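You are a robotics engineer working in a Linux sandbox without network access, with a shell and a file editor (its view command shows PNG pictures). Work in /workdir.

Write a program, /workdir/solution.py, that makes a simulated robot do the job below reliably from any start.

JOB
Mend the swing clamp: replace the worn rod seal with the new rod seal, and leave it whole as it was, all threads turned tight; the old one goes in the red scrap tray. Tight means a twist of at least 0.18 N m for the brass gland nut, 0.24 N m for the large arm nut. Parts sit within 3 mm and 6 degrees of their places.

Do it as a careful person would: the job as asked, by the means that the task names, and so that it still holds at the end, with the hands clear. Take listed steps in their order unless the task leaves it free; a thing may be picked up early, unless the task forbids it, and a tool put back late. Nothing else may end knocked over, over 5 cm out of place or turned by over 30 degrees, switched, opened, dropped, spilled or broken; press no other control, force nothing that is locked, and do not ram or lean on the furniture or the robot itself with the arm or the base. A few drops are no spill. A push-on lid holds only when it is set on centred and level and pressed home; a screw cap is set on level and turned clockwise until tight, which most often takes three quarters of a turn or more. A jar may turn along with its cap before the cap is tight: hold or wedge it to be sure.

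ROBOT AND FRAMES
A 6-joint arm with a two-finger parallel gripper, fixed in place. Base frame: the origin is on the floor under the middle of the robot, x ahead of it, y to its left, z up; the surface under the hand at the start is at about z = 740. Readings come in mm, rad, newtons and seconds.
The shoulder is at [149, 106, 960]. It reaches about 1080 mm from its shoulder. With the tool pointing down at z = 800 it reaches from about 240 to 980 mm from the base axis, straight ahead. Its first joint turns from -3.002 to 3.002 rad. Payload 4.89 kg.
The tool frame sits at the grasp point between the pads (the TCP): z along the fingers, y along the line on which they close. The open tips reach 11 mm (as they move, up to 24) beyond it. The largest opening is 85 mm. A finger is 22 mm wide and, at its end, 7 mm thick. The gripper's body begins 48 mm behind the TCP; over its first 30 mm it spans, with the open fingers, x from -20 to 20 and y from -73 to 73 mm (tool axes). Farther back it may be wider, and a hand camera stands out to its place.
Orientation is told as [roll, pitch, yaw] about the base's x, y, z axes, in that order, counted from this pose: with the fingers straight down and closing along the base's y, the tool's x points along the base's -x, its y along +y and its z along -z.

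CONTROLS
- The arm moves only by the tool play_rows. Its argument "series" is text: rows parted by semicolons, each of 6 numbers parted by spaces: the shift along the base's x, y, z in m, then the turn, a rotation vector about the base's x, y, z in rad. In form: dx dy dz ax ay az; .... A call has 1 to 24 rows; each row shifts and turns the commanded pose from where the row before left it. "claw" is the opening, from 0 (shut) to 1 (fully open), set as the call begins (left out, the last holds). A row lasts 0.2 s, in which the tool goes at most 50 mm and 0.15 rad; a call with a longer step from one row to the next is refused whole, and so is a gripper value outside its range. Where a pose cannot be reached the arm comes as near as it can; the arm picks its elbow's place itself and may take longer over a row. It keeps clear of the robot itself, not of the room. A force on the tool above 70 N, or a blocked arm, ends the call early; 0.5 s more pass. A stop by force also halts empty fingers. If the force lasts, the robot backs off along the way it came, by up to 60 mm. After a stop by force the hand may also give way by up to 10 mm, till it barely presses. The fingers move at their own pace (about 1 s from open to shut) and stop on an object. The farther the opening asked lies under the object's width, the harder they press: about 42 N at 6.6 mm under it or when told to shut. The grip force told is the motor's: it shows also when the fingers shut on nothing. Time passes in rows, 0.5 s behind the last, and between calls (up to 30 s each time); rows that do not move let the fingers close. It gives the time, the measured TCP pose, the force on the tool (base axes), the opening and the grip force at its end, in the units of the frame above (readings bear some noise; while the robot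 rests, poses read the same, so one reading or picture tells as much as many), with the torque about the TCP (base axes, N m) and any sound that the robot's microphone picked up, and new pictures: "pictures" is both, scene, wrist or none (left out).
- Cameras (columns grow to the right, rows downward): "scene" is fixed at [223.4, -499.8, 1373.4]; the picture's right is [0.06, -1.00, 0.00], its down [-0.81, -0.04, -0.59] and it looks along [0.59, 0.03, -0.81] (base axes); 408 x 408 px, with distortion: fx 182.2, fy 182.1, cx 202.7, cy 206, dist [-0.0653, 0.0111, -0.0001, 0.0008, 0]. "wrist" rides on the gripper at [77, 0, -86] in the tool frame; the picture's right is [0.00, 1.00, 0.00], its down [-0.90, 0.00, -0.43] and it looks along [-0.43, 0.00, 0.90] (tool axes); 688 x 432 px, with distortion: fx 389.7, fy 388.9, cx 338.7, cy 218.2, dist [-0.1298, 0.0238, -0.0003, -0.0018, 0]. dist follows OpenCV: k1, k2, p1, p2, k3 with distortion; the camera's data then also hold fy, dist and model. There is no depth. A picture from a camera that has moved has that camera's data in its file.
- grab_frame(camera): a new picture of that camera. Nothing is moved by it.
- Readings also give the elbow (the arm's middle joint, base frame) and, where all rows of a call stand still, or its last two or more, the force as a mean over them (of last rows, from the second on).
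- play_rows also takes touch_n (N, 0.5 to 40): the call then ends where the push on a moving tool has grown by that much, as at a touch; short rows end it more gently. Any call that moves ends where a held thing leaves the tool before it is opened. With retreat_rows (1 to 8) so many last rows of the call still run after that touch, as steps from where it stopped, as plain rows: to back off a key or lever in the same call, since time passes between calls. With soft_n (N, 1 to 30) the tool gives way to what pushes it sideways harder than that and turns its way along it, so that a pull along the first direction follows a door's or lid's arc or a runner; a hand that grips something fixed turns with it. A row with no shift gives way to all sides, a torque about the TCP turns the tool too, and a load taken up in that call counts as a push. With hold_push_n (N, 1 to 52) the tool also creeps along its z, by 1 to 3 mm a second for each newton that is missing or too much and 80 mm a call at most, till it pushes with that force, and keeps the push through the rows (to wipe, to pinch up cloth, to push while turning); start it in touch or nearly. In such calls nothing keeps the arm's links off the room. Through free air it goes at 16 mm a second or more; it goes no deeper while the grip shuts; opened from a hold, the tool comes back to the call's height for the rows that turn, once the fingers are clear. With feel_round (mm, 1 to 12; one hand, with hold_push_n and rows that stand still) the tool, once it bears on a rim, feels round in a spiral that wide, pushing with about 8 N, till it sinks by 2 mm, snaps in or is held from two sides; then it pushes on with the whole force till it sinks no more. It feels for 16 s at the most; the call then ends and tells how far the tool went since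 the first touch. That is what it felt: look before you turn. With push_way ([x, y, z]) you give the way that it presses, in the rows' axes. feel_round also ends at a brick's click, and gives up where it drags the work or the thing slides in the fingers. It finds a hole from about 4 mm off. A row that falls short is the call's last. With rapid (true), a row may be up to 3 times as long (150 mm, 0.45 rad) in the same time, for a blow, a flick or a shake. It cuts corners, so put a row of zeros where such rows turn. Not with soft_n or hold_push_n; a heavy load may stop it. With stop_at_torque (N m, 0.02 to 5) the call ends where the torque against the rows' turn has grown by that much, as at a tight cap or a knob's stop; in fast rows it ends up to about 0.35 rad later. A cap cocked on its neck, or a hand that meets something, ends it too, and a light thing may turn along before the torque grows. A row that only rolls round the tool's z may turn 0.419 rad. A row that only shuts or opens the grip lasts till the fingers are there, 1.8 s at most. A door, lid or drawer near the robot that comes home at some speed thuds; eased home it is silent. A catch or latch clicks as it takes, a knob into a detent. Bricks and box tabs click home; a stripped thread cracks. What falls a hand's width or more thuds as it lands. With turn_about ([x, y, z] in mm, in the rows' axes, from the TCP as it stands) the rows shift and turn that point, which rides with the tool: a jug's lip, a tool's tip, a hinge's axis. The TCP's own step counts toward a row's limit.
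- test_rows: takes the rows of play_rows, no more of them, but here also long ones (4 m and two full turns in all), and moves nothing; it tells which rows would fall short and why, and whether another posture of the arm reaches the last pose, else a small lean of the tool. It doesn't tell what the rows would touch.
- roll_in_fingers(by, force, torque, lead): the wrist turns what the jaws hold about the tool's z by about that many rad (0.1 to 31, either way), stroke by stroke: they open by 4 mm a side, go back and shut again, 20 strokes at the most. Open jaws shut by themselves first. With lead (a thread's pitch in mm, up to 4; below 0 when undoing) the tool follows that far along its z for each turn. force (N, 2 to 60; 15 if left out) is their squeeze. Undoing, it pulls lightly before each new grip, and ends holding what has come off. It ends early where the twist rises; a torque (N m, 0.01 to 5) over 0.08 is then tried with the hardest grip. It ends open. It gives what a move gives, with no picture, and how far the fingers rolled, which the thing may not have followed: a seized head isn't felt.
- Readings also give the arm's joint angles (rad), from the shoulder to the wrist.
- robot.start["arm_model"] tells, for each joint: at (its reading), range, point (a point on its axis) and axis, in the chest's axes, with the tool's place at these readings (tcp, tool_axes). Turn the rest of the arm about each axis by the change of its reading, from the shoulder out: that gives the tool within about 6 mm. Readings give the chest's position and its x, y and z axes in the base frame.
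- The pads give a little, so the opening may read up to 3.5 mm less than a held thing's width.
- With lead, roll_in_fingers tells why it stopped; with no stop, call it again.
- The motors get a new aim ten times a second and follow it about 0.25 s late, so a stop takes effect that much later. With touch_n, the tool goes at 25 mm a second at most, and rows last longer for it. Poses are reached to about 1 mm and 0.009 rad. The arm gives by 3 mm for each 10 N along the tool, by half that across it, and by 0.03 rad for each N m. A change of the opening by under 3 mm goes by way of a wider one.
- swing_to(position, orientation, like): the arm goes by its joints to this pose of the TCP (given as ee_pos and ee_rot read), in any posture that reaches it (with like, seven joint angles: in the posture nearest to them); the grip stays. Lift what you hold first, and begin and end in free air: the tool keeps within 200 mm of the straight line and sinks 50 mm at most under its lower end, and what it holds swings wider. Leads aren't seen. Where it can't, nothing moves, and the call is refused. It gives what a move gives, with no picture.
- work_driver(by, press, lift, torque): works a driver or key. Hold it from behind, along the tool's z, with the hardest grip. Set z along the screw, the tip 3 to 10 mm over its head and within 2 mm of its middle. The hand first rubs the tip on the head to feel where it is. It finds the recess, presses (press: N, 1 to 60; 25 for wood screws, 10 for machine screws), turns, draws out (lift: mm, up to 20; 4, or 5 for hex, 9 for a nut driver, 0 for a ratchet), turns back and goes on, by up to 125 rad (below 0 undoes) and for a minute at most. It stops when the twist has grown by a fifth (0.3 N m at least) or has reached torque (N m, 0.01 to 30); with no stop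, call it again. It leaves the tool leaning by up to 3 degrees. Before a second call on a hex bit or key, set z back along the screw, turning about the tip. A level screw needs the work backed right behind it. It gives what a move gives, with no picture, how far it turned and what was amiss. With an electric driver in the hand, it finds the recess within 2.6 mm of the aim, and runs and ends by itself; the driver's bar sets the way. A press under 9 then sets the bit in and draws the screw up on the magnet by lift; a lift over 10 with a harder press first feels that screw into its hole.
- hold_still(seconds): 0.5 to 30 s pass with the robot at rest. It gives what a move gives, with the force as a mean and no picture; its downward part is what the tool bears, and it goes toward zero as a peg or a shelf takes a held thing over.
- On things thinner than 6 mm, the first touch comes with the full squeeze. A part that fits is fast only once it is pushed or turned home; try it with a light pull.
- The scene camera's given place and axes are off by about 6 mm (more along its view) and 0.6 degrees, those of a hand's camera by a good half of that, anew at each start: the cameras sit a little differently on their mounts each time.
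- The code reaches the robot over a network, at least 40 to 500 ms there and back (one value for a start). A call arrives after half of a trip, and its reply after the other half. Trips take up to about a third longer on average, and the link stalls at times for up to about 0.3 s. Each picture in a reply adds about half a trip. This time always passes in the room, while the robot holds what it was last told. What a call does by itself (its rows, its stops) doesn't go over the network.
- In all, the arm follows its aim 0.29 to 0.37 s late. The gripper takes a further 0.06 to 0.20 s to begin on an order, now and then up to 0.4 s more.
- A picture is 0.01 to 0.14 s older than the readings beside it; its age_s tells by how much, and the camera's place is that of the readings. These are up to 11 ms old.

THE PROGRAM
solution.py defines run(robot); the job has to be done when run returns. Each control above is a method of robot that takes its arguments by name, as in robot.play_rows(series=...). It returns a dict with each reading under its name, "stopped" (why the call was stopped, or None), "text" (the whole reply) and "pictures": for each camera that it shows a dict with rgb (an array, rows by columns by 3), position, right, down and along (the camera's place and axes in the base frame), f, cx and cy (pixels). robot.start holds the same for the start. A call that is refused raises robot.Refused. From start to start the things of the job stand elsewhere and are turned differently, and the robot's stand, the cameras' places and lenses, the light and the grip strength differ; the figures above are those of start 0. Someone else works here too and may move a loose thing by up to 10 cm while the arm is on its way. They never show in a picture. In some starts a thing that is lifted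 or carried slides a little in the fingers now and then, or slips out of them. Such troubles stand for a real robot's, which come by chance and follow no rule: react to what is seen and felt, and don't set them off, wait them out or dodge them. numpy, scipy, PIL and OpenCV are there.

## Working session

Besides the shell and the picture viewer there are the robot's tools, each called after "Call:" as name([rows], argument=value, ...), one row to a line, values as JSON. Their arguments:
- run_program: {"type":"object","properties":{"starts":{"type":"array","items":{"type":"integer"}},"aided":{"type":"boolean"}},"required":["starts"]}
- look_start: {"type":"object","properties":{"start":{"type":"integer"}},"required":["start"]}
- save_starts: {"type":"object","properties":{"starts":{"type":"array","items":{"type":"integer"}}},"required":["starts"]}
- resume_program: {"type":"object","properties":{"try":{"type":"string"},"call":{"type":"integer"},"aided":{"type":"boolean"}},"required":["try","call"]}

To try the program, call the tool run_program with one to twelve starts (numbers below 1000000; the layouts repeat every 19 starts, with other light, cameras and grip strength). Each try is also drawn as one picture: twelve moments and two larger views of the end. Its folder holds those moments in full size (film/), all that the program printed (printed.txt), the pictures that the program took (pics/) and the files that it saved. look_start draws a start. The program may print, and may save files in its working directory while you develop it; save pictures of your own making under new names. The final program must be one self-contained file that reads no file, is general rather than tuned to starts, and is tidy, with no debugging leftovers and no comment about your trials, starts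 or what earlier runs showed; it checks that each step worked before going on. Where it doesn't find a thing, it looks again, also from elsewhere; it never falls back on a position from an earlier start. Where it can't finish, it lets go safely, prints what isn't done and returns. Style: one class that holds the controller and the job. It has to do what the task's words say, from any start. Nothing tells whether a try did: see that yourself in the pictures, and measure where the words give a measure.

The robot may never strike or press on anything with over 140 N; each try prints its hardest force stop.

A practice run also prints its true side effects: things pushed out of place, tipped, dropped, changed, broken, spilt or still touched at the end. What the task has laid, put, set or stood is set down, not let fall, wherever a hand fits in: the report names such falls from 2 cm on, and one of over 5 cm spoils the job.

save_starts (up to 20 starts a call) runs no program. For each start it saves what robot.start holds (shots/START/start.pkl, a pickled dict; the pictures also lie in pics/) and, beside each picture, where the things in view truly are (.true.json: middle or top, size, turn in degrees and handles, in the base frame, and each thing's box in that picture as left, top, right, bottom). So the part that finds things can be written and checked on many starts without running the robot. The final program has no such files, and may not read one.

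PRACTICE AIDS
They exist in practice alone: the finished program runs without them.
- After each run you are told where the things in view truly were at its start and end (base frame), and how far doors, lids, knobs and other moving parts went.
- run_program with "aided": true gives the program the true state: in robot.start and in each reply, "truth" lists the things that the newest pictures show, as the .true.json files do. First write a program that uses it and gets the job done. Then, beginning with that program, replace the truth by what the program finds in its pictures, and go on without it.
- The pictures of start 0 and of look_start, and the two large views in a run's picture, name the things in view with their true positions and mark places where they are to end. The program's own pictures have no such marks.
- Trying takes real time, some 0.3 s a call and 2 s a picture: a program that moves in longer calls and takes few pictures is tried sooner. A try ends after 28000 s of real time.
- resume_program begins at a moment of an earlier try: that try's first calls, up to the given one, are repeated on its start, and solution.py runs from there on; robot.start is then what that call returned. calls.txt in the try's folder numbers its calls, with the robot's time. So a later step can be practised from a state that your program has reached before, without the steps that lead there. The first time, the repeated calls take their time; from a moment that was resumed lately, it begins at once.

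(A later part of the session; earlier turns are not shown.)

```bash
cd /workdir; ls; wc -l dev/main.py dev/main_v2.py dev/wrap.py; sed -n 1,420p dev/main.py
```

```text
dev
pics
runs
shots
solution.py
start0
  1218 dev/main.py
  1159 dev/main_v2.py
    49 dev/wrap.py
  2426 total
"""Mends the swing clamp: takes it apart, swaps the rod seal and builds it up again.

Lengths are in mm, angles in rad, and poses are 4 x 4 matrices. The hand frame sits at the
grasp point, with z pointing away from the fingertips and the camera on its -x side. The
clamp frame sits on the table under the rod, with the clamp arm pointing along its -x.
"""
from itertools import product
from types import SimpleNamespace

import cv2
import numpy as np
from numpy.linalg import inv, norm
from scipy.spatial.transform import Rotation

QUARTER = np.pi / 2
TURN = 2 * np.pi


# ---------------------------------------------------------------------------- geometry

def frame(position=(0, 0, 0), yaw=0.0, pitch=0.0, roll=0.0):
    pose = np.eye(4)
    pose[:3, :3] = Rotation.from_euler('xyz', [roll, pitch, yaw]).as_matrix()
    pose[:3, 3] = position
    return pose


def angles(pose):
    """Roll, pitch and yaw of a pose."""
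    return Rotation.from_matrix(pose[:3, :3]).as_euler('xyz')


def raised(pose, height):
    return frame((0, 0, height)) @ pose


def swung(pose, pivot, rotation):
    """The pose turned about a point by a rotation vector."""
    turn = np.eye(4)
    turn[:3, :3] = Rotation.from_rotvec(rotation).as_matrix()
    return frame(pivot) @ turn @ frame(-np.asarray(pivot)) @ pose


def nudged(pose, axes, steps):
    """The pose moved by shifts and rotation vectors (..., 6) that are given in these axes."""
    steps = np.asarray(steps, float)
    turns = Rotation.from_rotvec(steps[..., 3:] @ axes.T).as_matrix()
    poses = np.broadcast_to(pose, steps.shape[:-1] + (4, 4)).copy()
    poses[..., :3, :3] = turns @ pose[:3, :3]
    poses[..., :3, 3] += steps[..., :3] @ axes.T
    return poses


def difference(goal, start):
    """Shift and rotation vector, in base axes, that lead from one pose to another."""
    turn = Rotation.from_matrix(goal[:3, :3] @ start[:3, :3].T).as_rotvec()
    return np.r_[goal[:3, 3] - start[:3, 3], turn]


def between(start, goal, step, turn):
    """Poses from start to goal; the yaw never wraps, so the wrist keeps within its range."""
    ends = [np.r_[pose[:3, 3], angles(pose)[::-1]] for pose in (start, goal)]
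    span = ends[1] - ends[0]
    count = max(1, int(np.ceil(max(norm(span[:3]) / step, np.abs(span[3:]).sum() / turn))))
    return [frame(at[:3], *at[3:]) for at in np.linspace(*ends, count + 1)[1:]]


def place(pose, points):
    """Points taken from the frame of a pose, or of each in a stack of poses, to its parent."""
    if pose.ndim == 2:
        return np.asarray(points, float) @ pose[:3, :3].T + pose[:3, 3]
    return points @ pose[:, :3, :3].transpose(0, 2, 1) + pose[:, None, :3, 3]


def plan_distance(solid, x, y):
    """Signed distance from the rounded rectangle that is the ground plan of a solid."""
    middle_x, middle_y, half_x, half_y, corner = solid[:5]
    out_x = np.abs(x - middle_x) - half_x + corner
    out_y = np.abs(y - middle_y) - half_y + corner
    outside = np.hypot(np.maximum(out_x, 0), np.maximum(out_y, 0))
    return outside + np.minimum(np.maximum(out_x, out_y), 0) - corner


def solid_distance(solid, points):
    height = np.maximum(points[..., 2] - solid[6], solid[5] - points[..., 2])
    sideways = plan_distance(solid, points[..., 0], points[..., 1])
    return np.hypot(np.maximum(sideways, 0), np.maximum(height, 0))


def is_hidden(points, eye, solids):
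    """Which points lie behind one of the solids as seen from the eye."""
    hidden = np.zeros(len(points), bool)
    rays = eye - points
    for solid in solids:
        levels = (np.array([solid[5] + 0.3, solid[6] - 1.2]) - points[:, 2:]) / rays[:, 2:]
        enter, leave = np.maximum(levels.min(1), 0), np.minimum(levels.max(1), 1)
        along = np.linspace(enter, leave, 16)
        depth = plan_distance(solid, points[:, 0] + along * rays[:, 0],
                              points[:, 1] + along * rays[:, 1])
        hidden |= (leave > enter) & (depth.min(0) < -0.6)
    return hidden


def drum(x, y, radius, bottom, top):
    """A round solid. A solid is (x, y, half x, half y, corner radius, bottom, top)."""
    return x, y, radius, radius, radius, bottom, top


def ring(x, y, radius, z, count=32):
    """A round edge: rows of a point and its tangent."""
    around = np.arange(count) * TURN / count
    cos, sin, ones = np.cos(around), np.sin(around), np.ones(count)
    return np.c_[x + radius * cos, y + radius * sin, z * ones, -sin, cos, 0 * ones]


def border(x, y, half_x, half_y, corner, z, step=4.0):
    """The straight edges of a rounded rectangle: rows of a point and its tangent."""
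    def ticks(half):
        return np.linspace(-half, half, int(2 * half / step) + 2)
    rows = [(x + at, y + side * half_y, z, 1, 0, 0)
            for side in (-1, 1) for at in ticks(half_x - corner)]
    rows += [(x + side * half_x, y + at, z, 0, 1, 0)
             for side in (-1, 1) for at in ticks(half_y - corner)]
    return np.array(rows, float)


def flanks(solid, eye, count=6):
    """The two upright outlines of a drum as seen from the eye."""
    x, y, radius, _, _, bottom, top = solid
    towards = np.arctan2(eye[1] - y, eye[0] - x)
    aside = np.arccos(min(1.0, radius / np.hypot(eye[0] - x, eye[1] - y)))
    return np.array([(x + radius * np.cos(angle), y + radius * np.sin(angle), z, 0, 0, 1)
                     for angle in (towards - aside, towards + aside)
                     for z in np.linspace(bottom + 2, top - 2, count)])


def shape(solids, edges=(), drums=()):
    """Solids hide and obstruct; edges and the flanks of the drums are looked for in pictures."""
    return SimpleNamespace(solids=list(solids), drums=list(drums),
                           edges=np.vstack([np.zeros((0, 6)), *edges]))


def stance(form, quarters):
    """How a round shape lies when it is tipped over by so many quarter turns."""
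    radius, height = form.solids[0][2], form.solids[0][6]
    middle = radius if quarters % 2 else height / 2
    return frame((0, 0, middle), pitch=quarters * QUARTER) @ frame((0, 0, -height / 2))


def tipped(pose):
    """By how many quarter turns a pose is tipped over."""
    return int(round(np.arccos(np.clip(pose[2, 2], -1, 1)) / QUARTER))


def patches_of(colour, x, half_x, half_y, z):
    """Weighted colour patches that respond to a blot of this size with nothing like it around.

    A patch is (colour, weight, x, y, half x, half y, z).
    """
    near, far = (half_x + 6) * (half_y + 6), (half_x + 16) * (half_y + 16)
    return [(colour, 1.0, x, 0, 0.9 * half_x, 0.9 * half_y, z),
            (colour, near / (far - near), x, 0, half_x + 6, half_y + 6, z),
            (colour, -far / (far - near), x, 0, half_x + 16, half_y + 16, z)]


# ---------------------------------------------------------------------------- the things

STUD_Y = 46.0
POST = drum(-72, 0, 6, 14, 108)
BODY = shape(
    [(-22.7, 0, 72, 74.5, 2, 0, 10), drum(0, 0, 30, 10, 54), (0, 0, 24.5, 59.5, 12, 54, 66),
     (40, 0, 14, 22, 0, 20, 36), POST, drum(-72, 0, 11, 108, 120), drum(0, 0, 10, 66, 127),
     (0, 0, 6, 6, 1, 127, 141), drum(0, 0, 5, 141, 154),
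     drum(0, STUD_Y, 4, 66, 93.5), drum(0, -STUD_Y, 4, 66, 93.5)],
    [border(-22.7, 0, 71.9, 74.5, 5, 9.7), border(-43, 0, 6.1, 35.1, 2, 10)], [POST])
SEAL = shape(
    [drum(0, 0, 18, 0, 18)],
    [ring(0, 0, 18, z, 40) for z in (3.2, 5.1, 12.8, 14.7)]
    + [ring(0, 0, 17, 18, 48), ring(0, 0, 11.05, 18, 40)], [drum(0, 0, 18, 0, 18)])
PLATE = shape(
    [(0, 0, 25, 60, 12, 0, 18)],
    [border(0, 0, 24.7, 59.7, 15, 17.7), border(0, 0, 24.7, 59.7, 15, 0.5, 8),
     ring(0, 0, 11.1, 18), ring(0, STUD_Y, 5, 18, 20), ring(0, -STUD_Y, 5, 18, 20)])
ARM = shape(
    [(-35, 0, 50, 15, 8, 0, 16)],
    [border(-35, 0, 49.7, 14.7, 9, 15.6), border(-35, 0, 49.7, 14.7, 9, 0.5, 8),
     border(0, 0, 6.8, 6.8, 1.5, 16, 1.5)])
GLAND_NUT = shape(
    [drum(0, 0, 11.8, 0, 18)],
    [ring(0, 0, 10.8, 18), ring(0, 0, 11.5, 5.2), ring(0, 0, 4.7, 18, 24)],
    [drum(0, 0, 11.65, 4, 18)])
ARM_NUT = shape(
    [drum(0, 0, 15.8, 0, 20)],
    [ring(0, 0, 14.75, 20), ring(0, 0, 15.5, 5.2), ring(0, 0, 5.62, 20, 24)],
    [drum(0, 0, 15.7, 4, 20)])
TRAY = shape([(side * 49, 0, 2, 65, 0, 0, 30) for side in (-1, 1)]
             + [(0, side * 64, 50, 2, 0, 0, 30) for side in (-1, 1)])
TRAY_FLOOR = 4.0
TRAY_PATCHES = patches_of('red', 0, 50, 65, 20)
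CLAMP_PATCHES = patches_of('yellow', -35, 50, 15, 140) + [
    ('dark', 0.3, 0, 0, 10, 10, 160), ('wood', 0.4, -125, 0, 15, 70, 0),
    ('grey', 0.3, -65, 50, 22, 18, 10), ('grey', 0.3, -65, -50, 22, 18, 10)]

TABLE_GUESS = 740.0     # the table's height until it has been measured
TRANSIT = 202.0         # the grasp point travels this high over the table, clear of the clamp
YAW_RANGE = (-2.8, 2.1)
THREAD_TURNS = 6.0
SNUG = 0.12             # the twist, in N m, at which a nut has met its seat
MAP_CELL, MAP_HALF = 4.0, 440.0
EDGE_CONTRAST = 0.015
ATTEMPTS = 5


class ClampMender:
    """The controller of arm, gripper and cameras, and the job that is done with them."""

    def __init__(self, robot):
        self.robot = robot
        self.state = robot.start
        self.aim = self.hand
        self.setbacks = (RuntimeError, robot.Refused)
        self.nominal_mount = inv(self.hand) @ self.given_camera(robot.start['pictures']['wrist'])
        self.mount = self.nominal_mount
        self.table = TABLE_GUESS
        self.clamp = self.tray = self.held = self.in_hand = None
        self.free = np.zeros((int(2 * MAP_HALF / MAP_CELL) + 1,) * 2, np.uint8)

        sideways = (-QUARTER, QUARTER)
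        nut_holds = [frame((0, 0, 27), yaw) for yaw in sideways]
        seal_holds = [frame(yaw=yaw) @ frame((-7, 0, 33.6), pitch=-np.pi / 6) for yaw in sideways]
        self.arm_nut = self.part(
            'large arm nut', ARM_NUT, 'dark', (0, 0, 143), [frame((0, 0, 27), -0.3)],
            width=(28, 33.5), opening=45, hover=30, lead=1.5, stroke=3 * QUARTER, twist=0.24)
        self.gland_nuts = [self.part(
            'brass gland nut', GLAND_NUT, 'brass', (0, side * STUD_Y, 84), nut_holds,
            width=(20.5, 25.5), opening=34, hover=23, lead=1.25, stroke=QUARTER, twist=0.18)
            for side in (1, -1)]
        self.arm = self.part(
            'clamp arm', ARM, 'yellow', (0, 0, 127),
            [frame((-35, 0, 25), yaw) for yaw in (0, np.pi)], width=(28, 32.5), opening=46,
            hover=48, round=False, rest=frame((0, 0, 1.3), pitch=0.104))
        self.plate = self.part(
            'gland plate', PLATE, 'steel', (0, 0, 66),
            [frame(yaw=yaw) @ frame((-35, 0, 23.5)) for yaw in sideways],
            width=(47.5, 52.5), opening=62, hover=102, round=False)
        self.worn_seal, self.new_seal = [self.part(
            name, SEAL, colour, (0, 0, 60), seal_holds, width=(32, 38), opening=46, hover=106)
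            for name, colour in (('worn rod seal', 'brown'), ('new rod seal', 'green'))]
        self.stack = [self.plate, *self.gland_nuts, self.arm, self.arm_nut]
        self.parts = [self.worn_seal, self.new_seal, *self.stack]

    @staticmethod
    def part(name, form, colour, seat, holds, **details):
        """A part of the clamp.

        seat: its place in the clamp frame; holds: hand poses, in its frame, that fit in there;
        width: what the grip may read on it; hover: how far above its seat it is free;
        rest: how it lies on the table; lead, stroke and twist: for nuts only.
        """
        x, _, half_x, half_y, _, _, top = form.solids[0]
        known = dict(name=name, shape=form, colour=colour, seat=frame(seat), holds=holds,
                     patches=patches_of(colour, x, half_x, half_y, top / 2),
                     round=True, rest=frame(), lead=None, pose=None, fallen=False)
        return SimpleNamespace(**{**known, **details})

    # ------------------------------------------------------------------------ moving

    @property
    def hand(self):
        return frame(self.state['ee_pos'], *self.state['ee_rot'][::-1])

    @property
    def width(self):
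        return self.state['grip_width']

    @property
    def pull(self):
        """The downward force on the tool."""
        return -self.state.get('mean force', self.state['wrist_force'])[2]

    def series(self, poses):
        rows = [difference(goal, start) for start, goal in zip([self.aim, *poses], poses)]
        return '; '.join(' '.join(f'{value:.7f}' for value in np.r_[row[:3] / 1000, row[3:]])
                         for row in rows)

    def follow(self, poses, opening=None, **options):
        """Plays one row for each pose. Tells whether the hand got to the last without a stop."""
        if opening is not None:
            options['claw'] = min(1.0, opening / 85)
        for first in range(0, len(poses), 24):
            start, some = self.aim, poses[first:first + 24]
            self.state = self.robot.play_rows(series=self.series(some), **options)
            self.aim = some[-1]
            stopped = self.state['stopped']
            if stopped and 'touch_n' in options:
                way = difference(self.aim, start)[:3]
                short = difference(self.hand, self.aim)[:3] @ way / max(way @ way, 1e-9)
                self.aim = frame(way * short) @ self.aim
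            elif stopped or 'hold_push_n' in options:
                self.aim = self.hand
            if self.held and self.width < self.held.width[0] - 4:
                lost, self.held = self.held, None
                lost.pose, lost.fallen = self.hand @ self.in_hand, True
                raise RuntimeError(f'the {lost.name} slipped out of the fingers')
            if stopped:
                return False
        return True

    def move(self, goal, step=40.0, rest=0, **options):
        return self.follow(between(self.aim, goal, step, 0.14) + [goal] * rest, **options)

    def feel_to(self, goal, force=4.0, step=4.0):
        """Moves slowly until the goal or a touch. Returns how far above the goal it ended."""
        self.move(goal, step, touch_n=force)
        return self.hand[2, 3] - goal[2, 3]

    def settle(self):
        """Takes out what is left between the aim and the measured pose."""
        goal = self.aim
        for _ in range(2):
            error = difference(goal, self.hand)
            if norm(error[:3]) < 1.4 and norm(error[3:]) < 0.012:
                return
            self.aim = self.hand
            if not self.move(goal, rest=2):
                raise RuntimeError('the hand is blocked')

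    def outward(self, pose):
        """The level direction from the robot to a pose."""
        way = (pose[:3, 3] - self.robot.start['arm_model']['point'][0]) * [1, 1, 0]
        return way / norm(way)

    def can_reach(self, pose):
        if not YAW_RANGE[0] <= angles(pose)[2] <= YAW_RANGE[1]:
            return False
        beyond = frame(3 * self.outward(pose)) @ pose
        reply = self.robot.test_rows(series=self.series(between(self.aim, beyond, 500, 1.0)))
        return 'would fall short' not in reply

    def within_reach(self, pose, pivot=None):
        """The pose, leaned towards the robot about the pivot as far as its reach asks for."""
        pivot = pose[:3, 3] if pivot is None else pivot
        for lean in (0.0, 0.12, 0.25, 0.4, 0.55):
            leaned = swung(pose, pivot, lean * np.cross(self.outward(pose), [0, 0, 1]))
            if self.can_reach(leaned):
                return leaned
        raise RuntimeError('a place is out of reach')

    def overhead(self, pose):
        """The way point at travelling height over a pose; none if it is high enough itself."""
        missing = self.table + TRANSIT - pose[2, 3]
        return [self.within_reach(raised(pose, missing))] if missing > 12 else []

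    def travel(self, goal, opening=None):
        """Goes up, across and down to a goal in free air."""
        way = [goal]
        if norm(difference(goal, self.aim)[[0, 1, 3, 4, 5]] * [1, 1, 60, 60, 60]) > 12:
            way = self.overhead(self.aim) + self.overhead(goal) + way
        for point in way:
            last = point is goal
            if not self.move(point, 25 if last else 40, rest=2 * last, opening=opening):
                raise RuntimeError('the hand was stopped on its way')
        self.settle()

    def spin(self, axis, angle, lead=0.0, step=0.13):
        """Poses that screw the hand about the upright axis through a point."""
        turns = np.linspace(0, angle, int(np.ceil(abs(angle) / step)) + 1)[1:]
        return [raised(swung(self.aim, axis, (0, 0, turn)), lead * turn / TURN) for turn in turns]

    def grip(self, part):
        self.follow([self.aim], opening=0)
        if not part.width[0] <= self.width <= part.width[1]:
            self.follow([self.aim], opening=part.opening)
            raise RuntimeError(f'the fingers did not close on the {part.name}')

    def take(self, part):
        """Notes that the part, which is gripped, goes with the hand from now on."""
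        self.held, self.in_hand, part.pose = part, inv(self.hand) @ part.pose, None
        self.in_hand[1, 3] = 0.0

    def release(self):
        part, self.held = self.held, None
        part.pose = self.hand @ self.in_hand
        self.follow([self.aim], opening=part.opening)

    def lift(self, height):
        """Draws the hand straight up, giving way where what it holds binds."""
        top = self.aim[2, 3] + height
        for _ in range(4):
            if self.move(raised(self.aim, top - self.aim[2, 3]), 5, touch_n=15):
                return
            self.aim = self.hand
        raise RuntimeError('the hand cannot be drawn up')

    # ------------------------------------------------------------------------ pictures

    @staticmethod
    def given_camera(picture):
        axes = np.array([picture['right'], picture['down'], picture['along']]).T
        pose = frame(picture['position'])
        pose[:3, :3] = Rotation.from_matrix(axes).as_matrix()
        return pose

    @staticmethod
    def colour_masks(rgb):
        """Colour classes, judged against the wood of the table so that a cast cancels out."""
        level = np.log(cv2.GaussianBlur(rgb.astype(np.float32), (0, 0), 0.9) + 6)
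        tones = np.dstack([np.diff(level, axis=2), level[..., 1]])
        woody = (np.abs(tones[..., 0] + 0.21) < 0.14) & (np.abs(tones[..., 1] + 0.36) < 0.2)
        woody &= tones[..., 2] > 4
        wood = np.median(tones[woody], axis=0) if woody.sum() > 500 else [-0.2, -0.35, 4.9]
        green, blue, light = np.moveaxis(tones - wood, 2, 0)
        grey = (blue > 0.16) & (np.abs(green - 0.19) < 0.16)
        masks = dict(
            wood=(np.abs(green) < 0.1) & (np.abs(blue) < 0.14) & (light > -1.1),
            grey=grey, steel=grey & (light > -0.85), dark=(blue > 0.12) & (light < -0.55),
            yellow=(blue < -0.7) & (np.abs(green) < 0.3), green=green > 0.36,
            red=(green < -0.25) & (green - blue < -0.45),
            brass=(blue < -0.18) & (np.abs(green) < 0.3),
            brown=(green < -0.07) & (np.abs(blue) < 0.15) & (np.abs(light + 0.75) < 0.65))
```

```bash
cd /workdir; sed -n 420,860p dev/main.py
```

```text
            brown=(green < -0.07) & (np.abs(blue) < 0.15) & (np.abs(light + 0.75) < 0.65))
        return {name: mask.astype(np.float32) for name, mask in masks.items()}

    def read(self, picture, hand=None):
        """A picture prepared for searching. The hand's camera rides on its calibrated mount."""
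        rgb = np.asarray(picture['rgb'])
        view = SimpleNamespace(
            hand=hand, camera=self.given_camera(picture) if hand is None else hand @ self.mount,
            focus=np.array([picture['f'], picture.get('fy', picture['f'])]),
            middle=np.array([picture['cx'], picture['cy']]), dist=picture.get('dist', [0] * 5),
            shade=cv2.GaussianBlur(np.sqrt(rgb.astype(np.float32) / 255), (0, 0), 0.6),
            colours=self.colour_masks(rgb), clear=np.zeros(rgb.shape[:2], np.float32))
        view.clear[4:-4, 4:-4] = 1
        if hand is not None:
            self.blank(view, view.clear, self.finger_solids(self.width), hand)
            for mask in view.colours.values():
                mask *= view.clear
        return view

    def look(self):
        """Takes a picture with the hand's camera and notes where the table is free."""
        self.follow([self.aim], pictures='wrist')
        picture = self.state['pictures']['wrist']
        hand = self.given_camera(picture) @ inv(self.nominal_mount)
        hand[:3, 3] = self.state['ee_pos']
        view = self.read(picture, hand)
        if self.clamp is not None:
            self.update_map(view)
        return view

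    def look_at(self, target, distance, yaw=0.0, lean=0.0):
        """Looks at a point from travelling height or above, over the fingertips."""
        pose = frame(yaw=np.clip((yaw + np.pi) % TURN - np.pi, -2.6, 1.9), pitch=-lean)
        ray = pose[:3, :3] @ [np.sin(0.27), 0, -np.cos(0.27)]
        pose[:3, 3] = target - distance * ray - pose[:3, :3] @ self.mount[:3, 3]
        pose = self.within_reach(pose, target)
        self.travel(raised(pose, max(0.0, self.table + TRANSIT - pose[2, 3])), opening=85)
        return self.look()

    @staticmethod
    def project(view, points, camera=None):
        camera = view.camera if camera is None else camera
        local = (points - camera[:3, 3]) @ camera[:3, :3]
        depth = np.maximum(local[..., 2], 1.0)
        x, y = np.clip(local[..., 0] / depth, -2, 2), np.clip(local[..., 1] / depth, -2, 2)
        k1, k2, p1, p2, k3 = view.dist
        square = x * x + y * y
        gain = 1 + square * (k1 + square * (k2 + square * k3))
        bent = np.stack([x * gain + 2 * p1 * x * y + p2 * (square + 2 * x * x),
                         y * gain + 2 * p2 * x * y + p1 * (square + 2 * y * y)], axis=-1)
        return view.middle + view.focus * bent

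    @staticmethod
    def sample(image, pixels, method=cv2.INTER_LINEAR):
        grid = pixels.reshape(-1, pixels.shape[-2], 2).astype(np.float32)
        return cv2.remap(image, grid, None, method).reshape(pixels.shape[:-1] + image.shape[2:])

    @staticmethod
    def fingertip(opening):
        """How far the tips reach beyond the grasp point."""
        return np.interp(opening, [24, 36, 50, 65, 85], [24, 23.1, 20.8, 17.5, 11])

    def finger_solids(self, opening):
        tip, gap = -self.fingertip(opening), opening / 2
        return [solid for side in (-1, 1) for solid in (
            (0, side * (gap + 4.5), 11.5, 4.5, 0, tip - 0.5, tip + 38),
            (0, side * (gap + 13), 14, 7, 0, tip + 16, tip + 38),
            (0, side * (gap + 40), 20, 37, 0, tip + 36, 48))]

    def blank(self, view, image, solids, pose, margin=0.0):
        """Sets to zero what the solids cover in an image."""
        for x, y, half_x, half_y, _, bottom, top in solids:
            corners = np.array(list(product((-1, 0, 1), repeat=3))) * (
                np.array([half_x, half_y, (top - bottom) / 2]) + margin)
            pixels = self.project(view, place(pose, corners + [x, y, (top + bottom) / 2]))
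            cv2.fillConvexPoly(image, cv2.convexHull(np.round(pixels).astype(np.int32)), 0)

    def things(self, but=None):
        """Shape and pose of all that is known to stand on the table."""
        known = [(BODY, self.clamp), (TRAY, self.tray)]
        known += [(part.shape, part.pose) for part in self.parts if part is not but]
        return [(form, pose) for form, pose in known if pose is not None]

    def colour_peaks(self, view, patches, centre, radius, cell, yaws, count):
        """The best matches of colour patches on the table: (score, pose), best first."""
        ticks = np.arange(-radius, radius + cell, cell)
        grid = np.stack(np.meshgrid(ticks, ticks, [0.0], indexing='ij'), axis=-1)[:, :, 0]
        peaks = []
        for yaw in yaws:
            origin, score = frame((*centre[:2], self.table), yaw), 0
            for colour, weight, x, y, half_x, half_y, z in patches:
                pixels = self.project(view, place(origin, grid + [x, y, z]))
                size = [2 * int(half / cell) + 1 for half in (half_y, half_x)]
                score = score + weight * cv2.blur(self.sample(view.colours[colour], pixels), size)
            for _ in range(count):
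                best = np.unravel_index(np.argmax(score), score.shape)
                peaks.append((score[best], origin @ frame(grid[best])))
                score[norm(grid - grid[best], axis=2) < 20] = -np.inf
        kept = []
        for score, pose in sorted(peaks, key=lambda peak: -peak[0]):
            if all(norm(pose[:2, 3] - other[:2, 3]) > 20 for _, other in kept):
                kept.append((score, pose))
        return kept[:count]

    def visible_edges(self, view, form, pose, others):
        """The edge points of a shape that show, with their pixels and normals in the picture."""
        eye = view.camera[:3, 3]
        edges = np.vstack([form.edges] + [flanks(solid, place(inv(pose), eye))
                                          for solid in form.drums])
        points = place(pose, edges[:, :3])
        pixels = self.project(view, points)
        along = self.project(view, place(pose, edges[:, :3] + 0.1 * edges[:, 3:])) - pixels
        normals = along[:, ::-1] * [-1, 1] / np.maximum(norm(along, axis=1, keepdims=True), 1e-9)
        shown = self.sample(view.clear, pixels) > 0.99
        for other, at in [(form, pose), *others]:
            shown &= ~is_hidden(place(inv(at), points), place(inv(at), eye), other.solids)
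        return edges[shown, :3], pixels[shown], normals[shown]

    def scan(self, view, form, pose, others, axes, ranges):
        """Of the poses on a grid around this one, the one whose edges have most contrast."""
        points, _, normals = self.visible_edges(view, form, pose, others)
        if len(points) < 10:
            return pose
        soft = cv2.GaussianBlur(view.shade, (0, 0), 1.0)
        poses = nudged(pose, axes, list(product(*ranges)))
        pixels = self.project(view, place(poses, points))
        contrast = norm(self.sample(soft, pixels + normals) - self.sample(soft, pixels - normals),
                        axis=2)
        return poses[np.argmax(np.sqrt(contrast).mean(axis=1))]

    def nearest_edges(self, view, pixels, normals, reach):
        """Along each normal, the offset of the best edge within reach, and its contrast."""
        offsets = np.arange(-reach - 1, reach + 1.01, 0.5)
        line = pixels[:, None] + offsets[:, None] * normals[:, None]
        aside = (normals[:, ::-1] * [-1, 1])[:, None]
        profile = np.mean([self.sample(view.shade, line + shift * aside, cv2.INTER_CUBIC)
                           for shift in (-1, 0, 1)], axis=0)
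        slope = norm(profile[:, 2:] - profile[:, :-2], axis=2)
        before, here, after = slope[:, :-2], slope[:, 1:-1], slope[:, 2:]
        peaks = here * (here >= before) * (here >= after)
        best = np.arange(len(pixels)), np.argmax(peaks * np.exp(-(offsets[2:-2] / reach) ** 2), 1)
        fine = 0.25 * (before - after) / np.minimum(before - 2 * here + after, -1e-6)
        return offsets[2:-2][best[1]] + np.clip(fine[best], -0.5, 0.5), peaks[best]

    def fit(self, views, form, pose, others, axes, spread, reaches=(3, 2.5, 2, 2)):
        """Fits the edges of a shape to pictures.

        spread says how far the pose may shift and turn in the given axes; six more values let
        the camera move on its mount. Returns the pose, the share of edge points that were
        found in place, and the change of the mount.
        """
        spread = np.r_[spread, np.zeros(12 - len(spread))]
        free, values, quality = np.flatnonzero(spread), np.zeros(12), 0.0
        cameras = [view.camera for view in views]

        def unpack(scaled):
            steps = scaled * spread
            return nudged(pose, axes, steps[:6]), nudged(np.eye(4), np.eye(3), steps[6:])

        def misfit(scaled):
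            at, change = unpack(scaled)
            return np.concatenate([
                ((self.project(view, place(at, points), camera @ change) - found) * normals).sum(1)
                for view, camera, points, found, normals in matches])

        for reach in reaches:
            at, change = unpack(values)
            matches, shown = [], 0
            for view, camera in zip(views, cameras):
                view.camera = camera @ change
                points, pixels, normals = self.visible_edges(view, form, at, others)
                if len(points):
                    offsets, contrast = self.nearest_edges(view, pixels, normals, reach)
                    good, shown = contrast > EDGE_CONTRAST, shown + len(points)
                    found = pixels + offsets[:, None] * normals
                    matches.append((view, camera, points[good], found[good], normals[good]))
            if sum(len(match[2]) for match in matches) < 15:
                return pose, 0.0, np.eye(4)
            error = left = misfit(values)
            slopes = np.array([(misfit(values + 0.01 * np.eye(12)[index]) - error) / 0.01
                               for index in free]).T
            for _ in range(12):
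                weighted = slopes.T / (1 + (left / max(0.4, reach / 5)) ** 2)
                step = -np.linalg.solve(weighted @ slopes + np.eye(len(free)),
                                        weighted @ error + values[free])
                left = error + slopes @ step
            values[free] += step
            quality = np.sum(np.abs(left) < 1.0) / max(shown, 40)
        at, change = unpack(values)
        return at, quality, change

    # ------------------------------------------------------------------------ finding things

    def find_clamp(self):
        """Finds the clamp, and calibrates the hand's camera on it from several sides."""
        solids, edges, drums = list(BODY.solids), [BODY.edges], list(BODY.drums)
        for part in self.stack:
            x, y, z = part.seat[:3, 3]
            offset = np.array([x, y, 0, 0, 0, z, z])
            solids += [solid + offset for solid in part.shape.solids]
            drums += [solid + offset for solid in part.shape.drums]
            edges.append(part.shape.edges + [x, y, z, 0, 0, 0])
        whole = shape(solids, edges, drums)
        yaws = np.arange(0, TURN, TURN / 36)
        scene = self.read(self.robot.start['pictures']['scene'])
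        places = [pose[:2, 3] for _, pose in
                  self.colour_peaks(scene, CLAMP_PATCHES, (700, 0), 750, 6.0, yaws, 3)]
        places += list(product((750, 500), (0, -350, 350)))
        for x, y in places:
            try:
                view = self.look_at(np.array([x, y, self.table + 60]), 420)
            except RuntimeError:
                continue
            score, pose = self.colour_peaks(view, CLAMP_PATCHES, (x, y), 360, 3.0, yaws, 1)[0]
            if score > 1.2 and self.calibrate(whole, view, pose):
                for part in (self.worn_seal, *self.stack):
                    part.pose = self.clamp @ part.seat
                return
        raise RuntimeError('the clamp was not found')

    def calibrate(self, whole, view, pose):
        shifts = np.arange(-9, 9.1, 1.5)
        pose = self.scan(view, whole, pose, [], np.eye(3), [
            shifts, shifts, (-10, 0, 10), [0], [0], np.arange(-0.12, 0.13, 0.03)])
        pose, quality, _ = self.fit([view], whole, pose, [], np.eye(3), (5, 5, 10, 0, 0, 0.05))
        if quality < 0.4:
            return False
        views = []
        for yaw, lean in ((0, 0.55), (-1.2, 0.3), (-2.3, 0), (0, 0), (1.0, 0.45), (1.8, 0)):
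            views.append(self.look_at(place(pose, (-20, 0, 65)), 260, angles(pose)[2] + yaw, lean))
        pose, quality, change = self.fit(
            views, whole, pose, [], np.eye(3), (5, 5, 8, 0, 0, 0.03, 4, 4, 7, 0.01, 0.01, 0.01),
            reaches=(14, 12, 10, 8, 6, 5, 4, 3, 3, 2.5, 2, 2))
        if quality < 0.5:
            return False
        self.clamp, self.table, self.mount = pose, pose[2, 3], self.mount @ change
        return True

    def survey(self):
        """Yields wide views of the table around the clamp."""
        ahead = self.outward(self.clamp)
        heading = np.arctan2(ahead[1], ahead[0]) / 4
        for x, y, yaw in ((-110, 0, 0), (-50, 150, -QUARTER), (-50, -150, QUARTER),
                          (-120, 230, 0), (-120, -230, 0), (90, 0, 0)):
            target = place(frame(self.clamp[:3, 3], heading), (x, y, 0))
            yield self.look_at(target, 410, heading + yaw)

    def update_map(self, view):
        """Marks the cells of the table that this view shows as bare wood or as taken."""
        known = view.clear.copy()
        self.blank(view, known, BODY.solids[1:], self.clamp, 3)
        if self.held:
            self.blank(view, known, self.held.shape.solids, view.hand @ self.in_hand, 7)
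        ticks = np.arange(len(self.free)) * MAP_CELL - MAP_HALF
        cells = np.stack(np.meshgrid(ticks, ticks, [0.0], indexing='ij'), axis=-1)[:, :, 0]
        cells += self.clamp[:3, 3]
        pixels = self.project(view, cells)
        rays = view.camera[:3, 3] - cells
        seen = (self.sample(known, pixels) > 0.99) & (norm(rays, axis=2) < 1.5 * rays[..., 2])
        wood = cv2.medianBlur(view.colours['wood'], 3)
        self.free[seen] = self.sample(wood, pixels)[seen] > 0.5

    def room(self, points):
        """How far the points are, in plan, from table that is not known to be bare."""
        distance = cv2.distanceTransform(self.free, cv2.DIST_L2, 5) * MAP_CELL
        cells = (points[..., :2] - self.clamp[:2, 3] + MAP_HALF) / MAP_CELL
        return self.sample(distance, cells[..., ::-1])

    def spot_tray(self, view, centre, radius):
        score, pose = self.colour_peaks(view, TRAY_PATCHES, centre, radius, 3.0,
                                        np.arange(-QUARTER, QUARTER, np.pi / 24), 1)[0]
        if score > 0.7:
            self.tray = pose
        return score > 0.7

    def colour_share(self, view, colour, points, pose, others):
        """Of these edge points at a pose, the share of those in sight that have the colour."""
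        _, pixels, _ = self.visible_edges(view, shape([], [points]), pose, others)
        return self.sample(view.colours[colour], pixels).mean() if len(pixels) else 0.0

    def shows_colour(self, view, part, pose, others):
        x, _, half_x, half_y, _, _, top = part.shape.solids[0]
        face = ring(x, 0, 0.76 * min(half_x, half_y), top)
        return self.colour_share(view, part.colour, face, pose, others)

    def match_lying(self, view, part, pose, spread):
        """Fits a part that lies within the spread of this pose. Returns quality and pose."""
        others, shifts = self.things(but=part), np.linspace(-spread, spread, 15)
        swivel = spread / 30 if tipped(pose) == 1 else 0 if part.round else spread / 60
        pose = self.scan(view, part.shape, pose, others, np.eye(3), [
            shifts, shifts, [0], [0], [0], np.unique(np.linspace(-swivel, swivel, 9))])
        pose, quality, _ = self.fit([view], part.shape, pose, others, np.eye(3),
                                    (3, 3, 0.2, 0, 0, 0.05 if swivel else 0))
        x, _, half_x, half_y, _, _, top = part.shape.solids[0]
        middle = place(pose, (x, 0, top / 2))
        if middle[2] < self.table + top + 1:
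            ground = frame((*middle[:2], self.table), 0 if part.round else angles(pose)[2])
            around = border(0, 0, half_x + 8, half_y + 8, 6, 0)
            wood = self.colour_share(view, 'wood', around, ground, [(part.shape, pose), *others])
            quality *= min(1.0, 0.2 + wood)
        return quality * min(1.0, 0.6 + 0.5 * self.shows_colour(view, part, pose, others)), pose

    def ways_to_lie(self, view, part, peak):
        """The poses that a part may have whose colour shows at this place on the table.

        One that has fallen may lie on something higher along the line of sight, or tipped over.
        """
        places, rests = [peak], [part.rest]
        x, _, _, _, _, _, top = part.shape.solids[0]
        if not part.round:
            rests.append(frame((2 * x, 0, 0), np.pi) @ part.rest)
        elif part.fallen:
            rests += [frame(yaw=yaw) @ stance(part.shape, 1) for yaw in np.arange(12) * TURN / 12]
            rests += [stance(part.shape, 2)] if part.lead else []
        ray = view.camera[:3, 3] - place(peak, (x, 0, top / 2))
        for form, pose in self.things(but=part) if part.fallen else []:
            for solid in form.solids:
                shift = ray * (pose[2, 3] + solid[6] - self.table) / ray[2]
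                middle = place(inv(pose) @ frame(shift) @ peak, (x, 0, 0))
                if min(solid[2:4]) > 12 and plan_distance(solid, *middle[:2]) < 0:
                    places.append(frame(shift) @ peak)
        return [at @ rest for at in places for rest in rests]

    def spot(self, view, part, centre, radius):
        """Looks in a view for a loose part; of two alike, for the nearer."""
        yaws = [0] if part.round else np.arange(0, np.pi, np.pi / 18)
        twins = [other.pose for other in self.parts
                 if other is not part and other.name == part.name and other.pose is not None]
        found = []
        for score, peak in self.colour_peaks(view, part.patches, centre, radius, 2.0, yaws, 4):
            for guess in self.ways_to_lie(view, part, peak) if score > 0.25 else []:
                quality, pose = self.match_lying(view, part, guess, 7)
                rank = quality - norm(pose[:2, 3] - centre[:2]) / 600 * part.round
                if part.pose is not None and not part.round:
                    rank += 0.02 * pose[:3, 0] @ part.pose[:3, 0]
                if quality > 0.52 and all(norm((pose - twin)[:3, 3]) > 15 for twin in twins):
                    found.append((rank, pose))
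        if found:
            part.pose = max(found, key=lambda match: match[0])[1]
        return bool(found)

    def locate(self, part):
        """Finds a loose part: where it was last known to be, else all around the clamp."""
        last = (self.clamp if part.pose is None else part.pose)[:3, 3].copy()
        last[2] = self.table
        seen = (self.spot(self.look_at(last, 300), part, last, 150)
                or any(self.spot(view, part, last, 450) for view in self.survey()))
        if seen and part.fallen:
            last = part.pose[:3, 3]
            seen = self.spot(self.look_at(last, 200, lean=0.3), part, last, 40)
        if not seen:
            part.fallen = True
            raise RuntimeError(f'the {part.name} was not found')

    def height_on_seat(self, part, view):
        """How far above its seat the part shows on the clamp; None if it is not there."""
        seat, others = self.clamp @ part.seat, self.things(but=part)
        top = part.hover - 8 if part.fallen else THREAD_TURNS * part.lead + 4 if part.lead else 8
        turns = [0] if part.round else np.arange(-0.12, 0.13, 0.02)
        pose = self.scan(view, part.shape, seat, others, np.eye(3),
                         [[0], [0], np.arange(-1, top, 0.5), [0], [0], turns])
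        pose, quality, _ = self.fit([view], part.shape, pose, others, np.eye(3),
                                    (0.5, 0.5, 3, 0, 0, 0 if part.round else 0.05))
        if quality + 0.3 * self.shows_colour(view, part, pose, others) < 0.65:
            return None
        part.pose = pose
        return pose[2, 3] - seat[2, 3]

    def measure_hold(self, view):
        """Sees where the held part, which may have slid, sits in the fingers; tells if it did."""
        form, axes, before = self.held.shape, view.hand[:3, :3], view.hand @ self.in_hand
        guesses = [before]
        for span, tilt in ((3, 0.03), (9, 0.15)):
            shifts = np.linspace(-span, span, 19)
            guesses.append(self.scan(view, form, before, [], axes, [
                shifts, (-0.6, 0, 0.6), shifts, [0], np.linspace(-tilt, tilt, 7), [0]]))
        fits = [self.fit([view], form, guess, [], axes, (1, 0.5, 1, 0, 0.02, 0), (4, 3, 2.5, 2, 2))
                for guess in guesses]
        pose, quality, _ = max(fits, key=lambda fit: fit[1] - norm((fit[0] - before)[:3, 3]) / 50)
        if quality > 0.6:
            self.in_hand = inv(view.hand) @ pose
        return quality > 0.6

    # ------------------------------------------------------------------------ handling

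    def hand_balls(self, opening):
        """Centres and radii of balls that make up the hand, its wrist and its camera."""
        tip, gap = -self.fingertip(opening), opening / 2
        balls = [(0, 0, 80, 40), (0, 0, 135, 45), (0, 0, 200, 55), (0, 0, 270, 70)]
        balls += [(-77, y, 92, 28) for y in (-30, 0, 30)]
        for side in (-1, 1):
            balls += [(x, side * (gap + 4), tip + z, 4.5) for x in (-7, 0, 7) for z in (4, 12)]
            balls += [(0, side * (gap + 9), tip + 28, 13), (0, side * (gap + 17), 25, 18),
                      (0, side * (gap / 2 + 30), 50, 22)]
        return np.array(balls)[:, :3], np.array(balls)[:, 3]

    def distance_to_things(self, points, but):
        return np.min([solid_distance(solid, place(inv(pose), points))
                       for form, pose in self.things(but) for solid in form.solids], axis=0)

    def clearance(self, hands, part):
        """For each hand pose, the gap to the nearest thing, and how much of it overhangs clutter."""
        centres, radii = self.hand_balls(part.opening)
        centres = place(np.array(hands), centres)
        gap = (self.distance_to_things(centres, part) - radii).min(axis=1)
        overhang = np.clip(radii - self.room(centres), 0, None) * (
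            centres[..., 2] - radii < self.table + 140)
        return gap, overhang.sum(axis=1)

    def seat_hold(self, part):
        """The hand pose, in the part's frame, with which the arm can work at its seat."""
        swing = part.stroke / 2 if part.lead else 0.0
        for hold in part.holds:
            hand = self.clamp @ part.seat @ hold
            if part is self.arm_nut:
                hand[:3, :3] = hold[:3, :3]
            if (YAW_RANGE[0] + swing <= angles(hand)[2] <= YAW_RANGE[1] - swing
                    and self.can_reach(raised(hand, part.hover))):
                return inv(self.clamp @ part.seat) @ hand
        raise RuntimeError(f'the seat of the {part.name} is out of reach')

    def tipping_holds(self, part):
        """Holds by which a round part that lies tipped over can be turned up by a quarter."""
        radius, height = part.shape.solids[0][2], part.shape.solids[0][6]
        middle = frame((0, 0, height / 2), pitch=(1 - tipped(part.pose)) * QUARTER)
        back = frame((0, 0, self.fingertip(2 * radius) - 2))
        return [middle @ frame(yaw=yaw, pitch=pitch) @ back
                for yaw, pitch in ((0, -0.55), (np.pi, QUARTER - 0.55))]

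    def choose_grip(self, part):
        """The pose that the part is taken to have and the hand pose for picking it up."""
        poses, holds = [part.pose], [self.seat_hold(part)]
        if tipped(part.pose):
            holds = self.tipping_holds(part)
        elif not part.round:
            holds += part.holds
        if part.round and tipped(part.pose) != 1:
            poses = [part.pose @ frame(yaw=yaw) for yaw in np.arange(24) * TURN / 24]
        options = [(pose, pose @ hold) for hold in holds for pose in poses]
        gap, overhang = self.clearance([hand for _, hand in options], part)
        cost = 0.03 * overhang - np.minimum(gap, 15)
```

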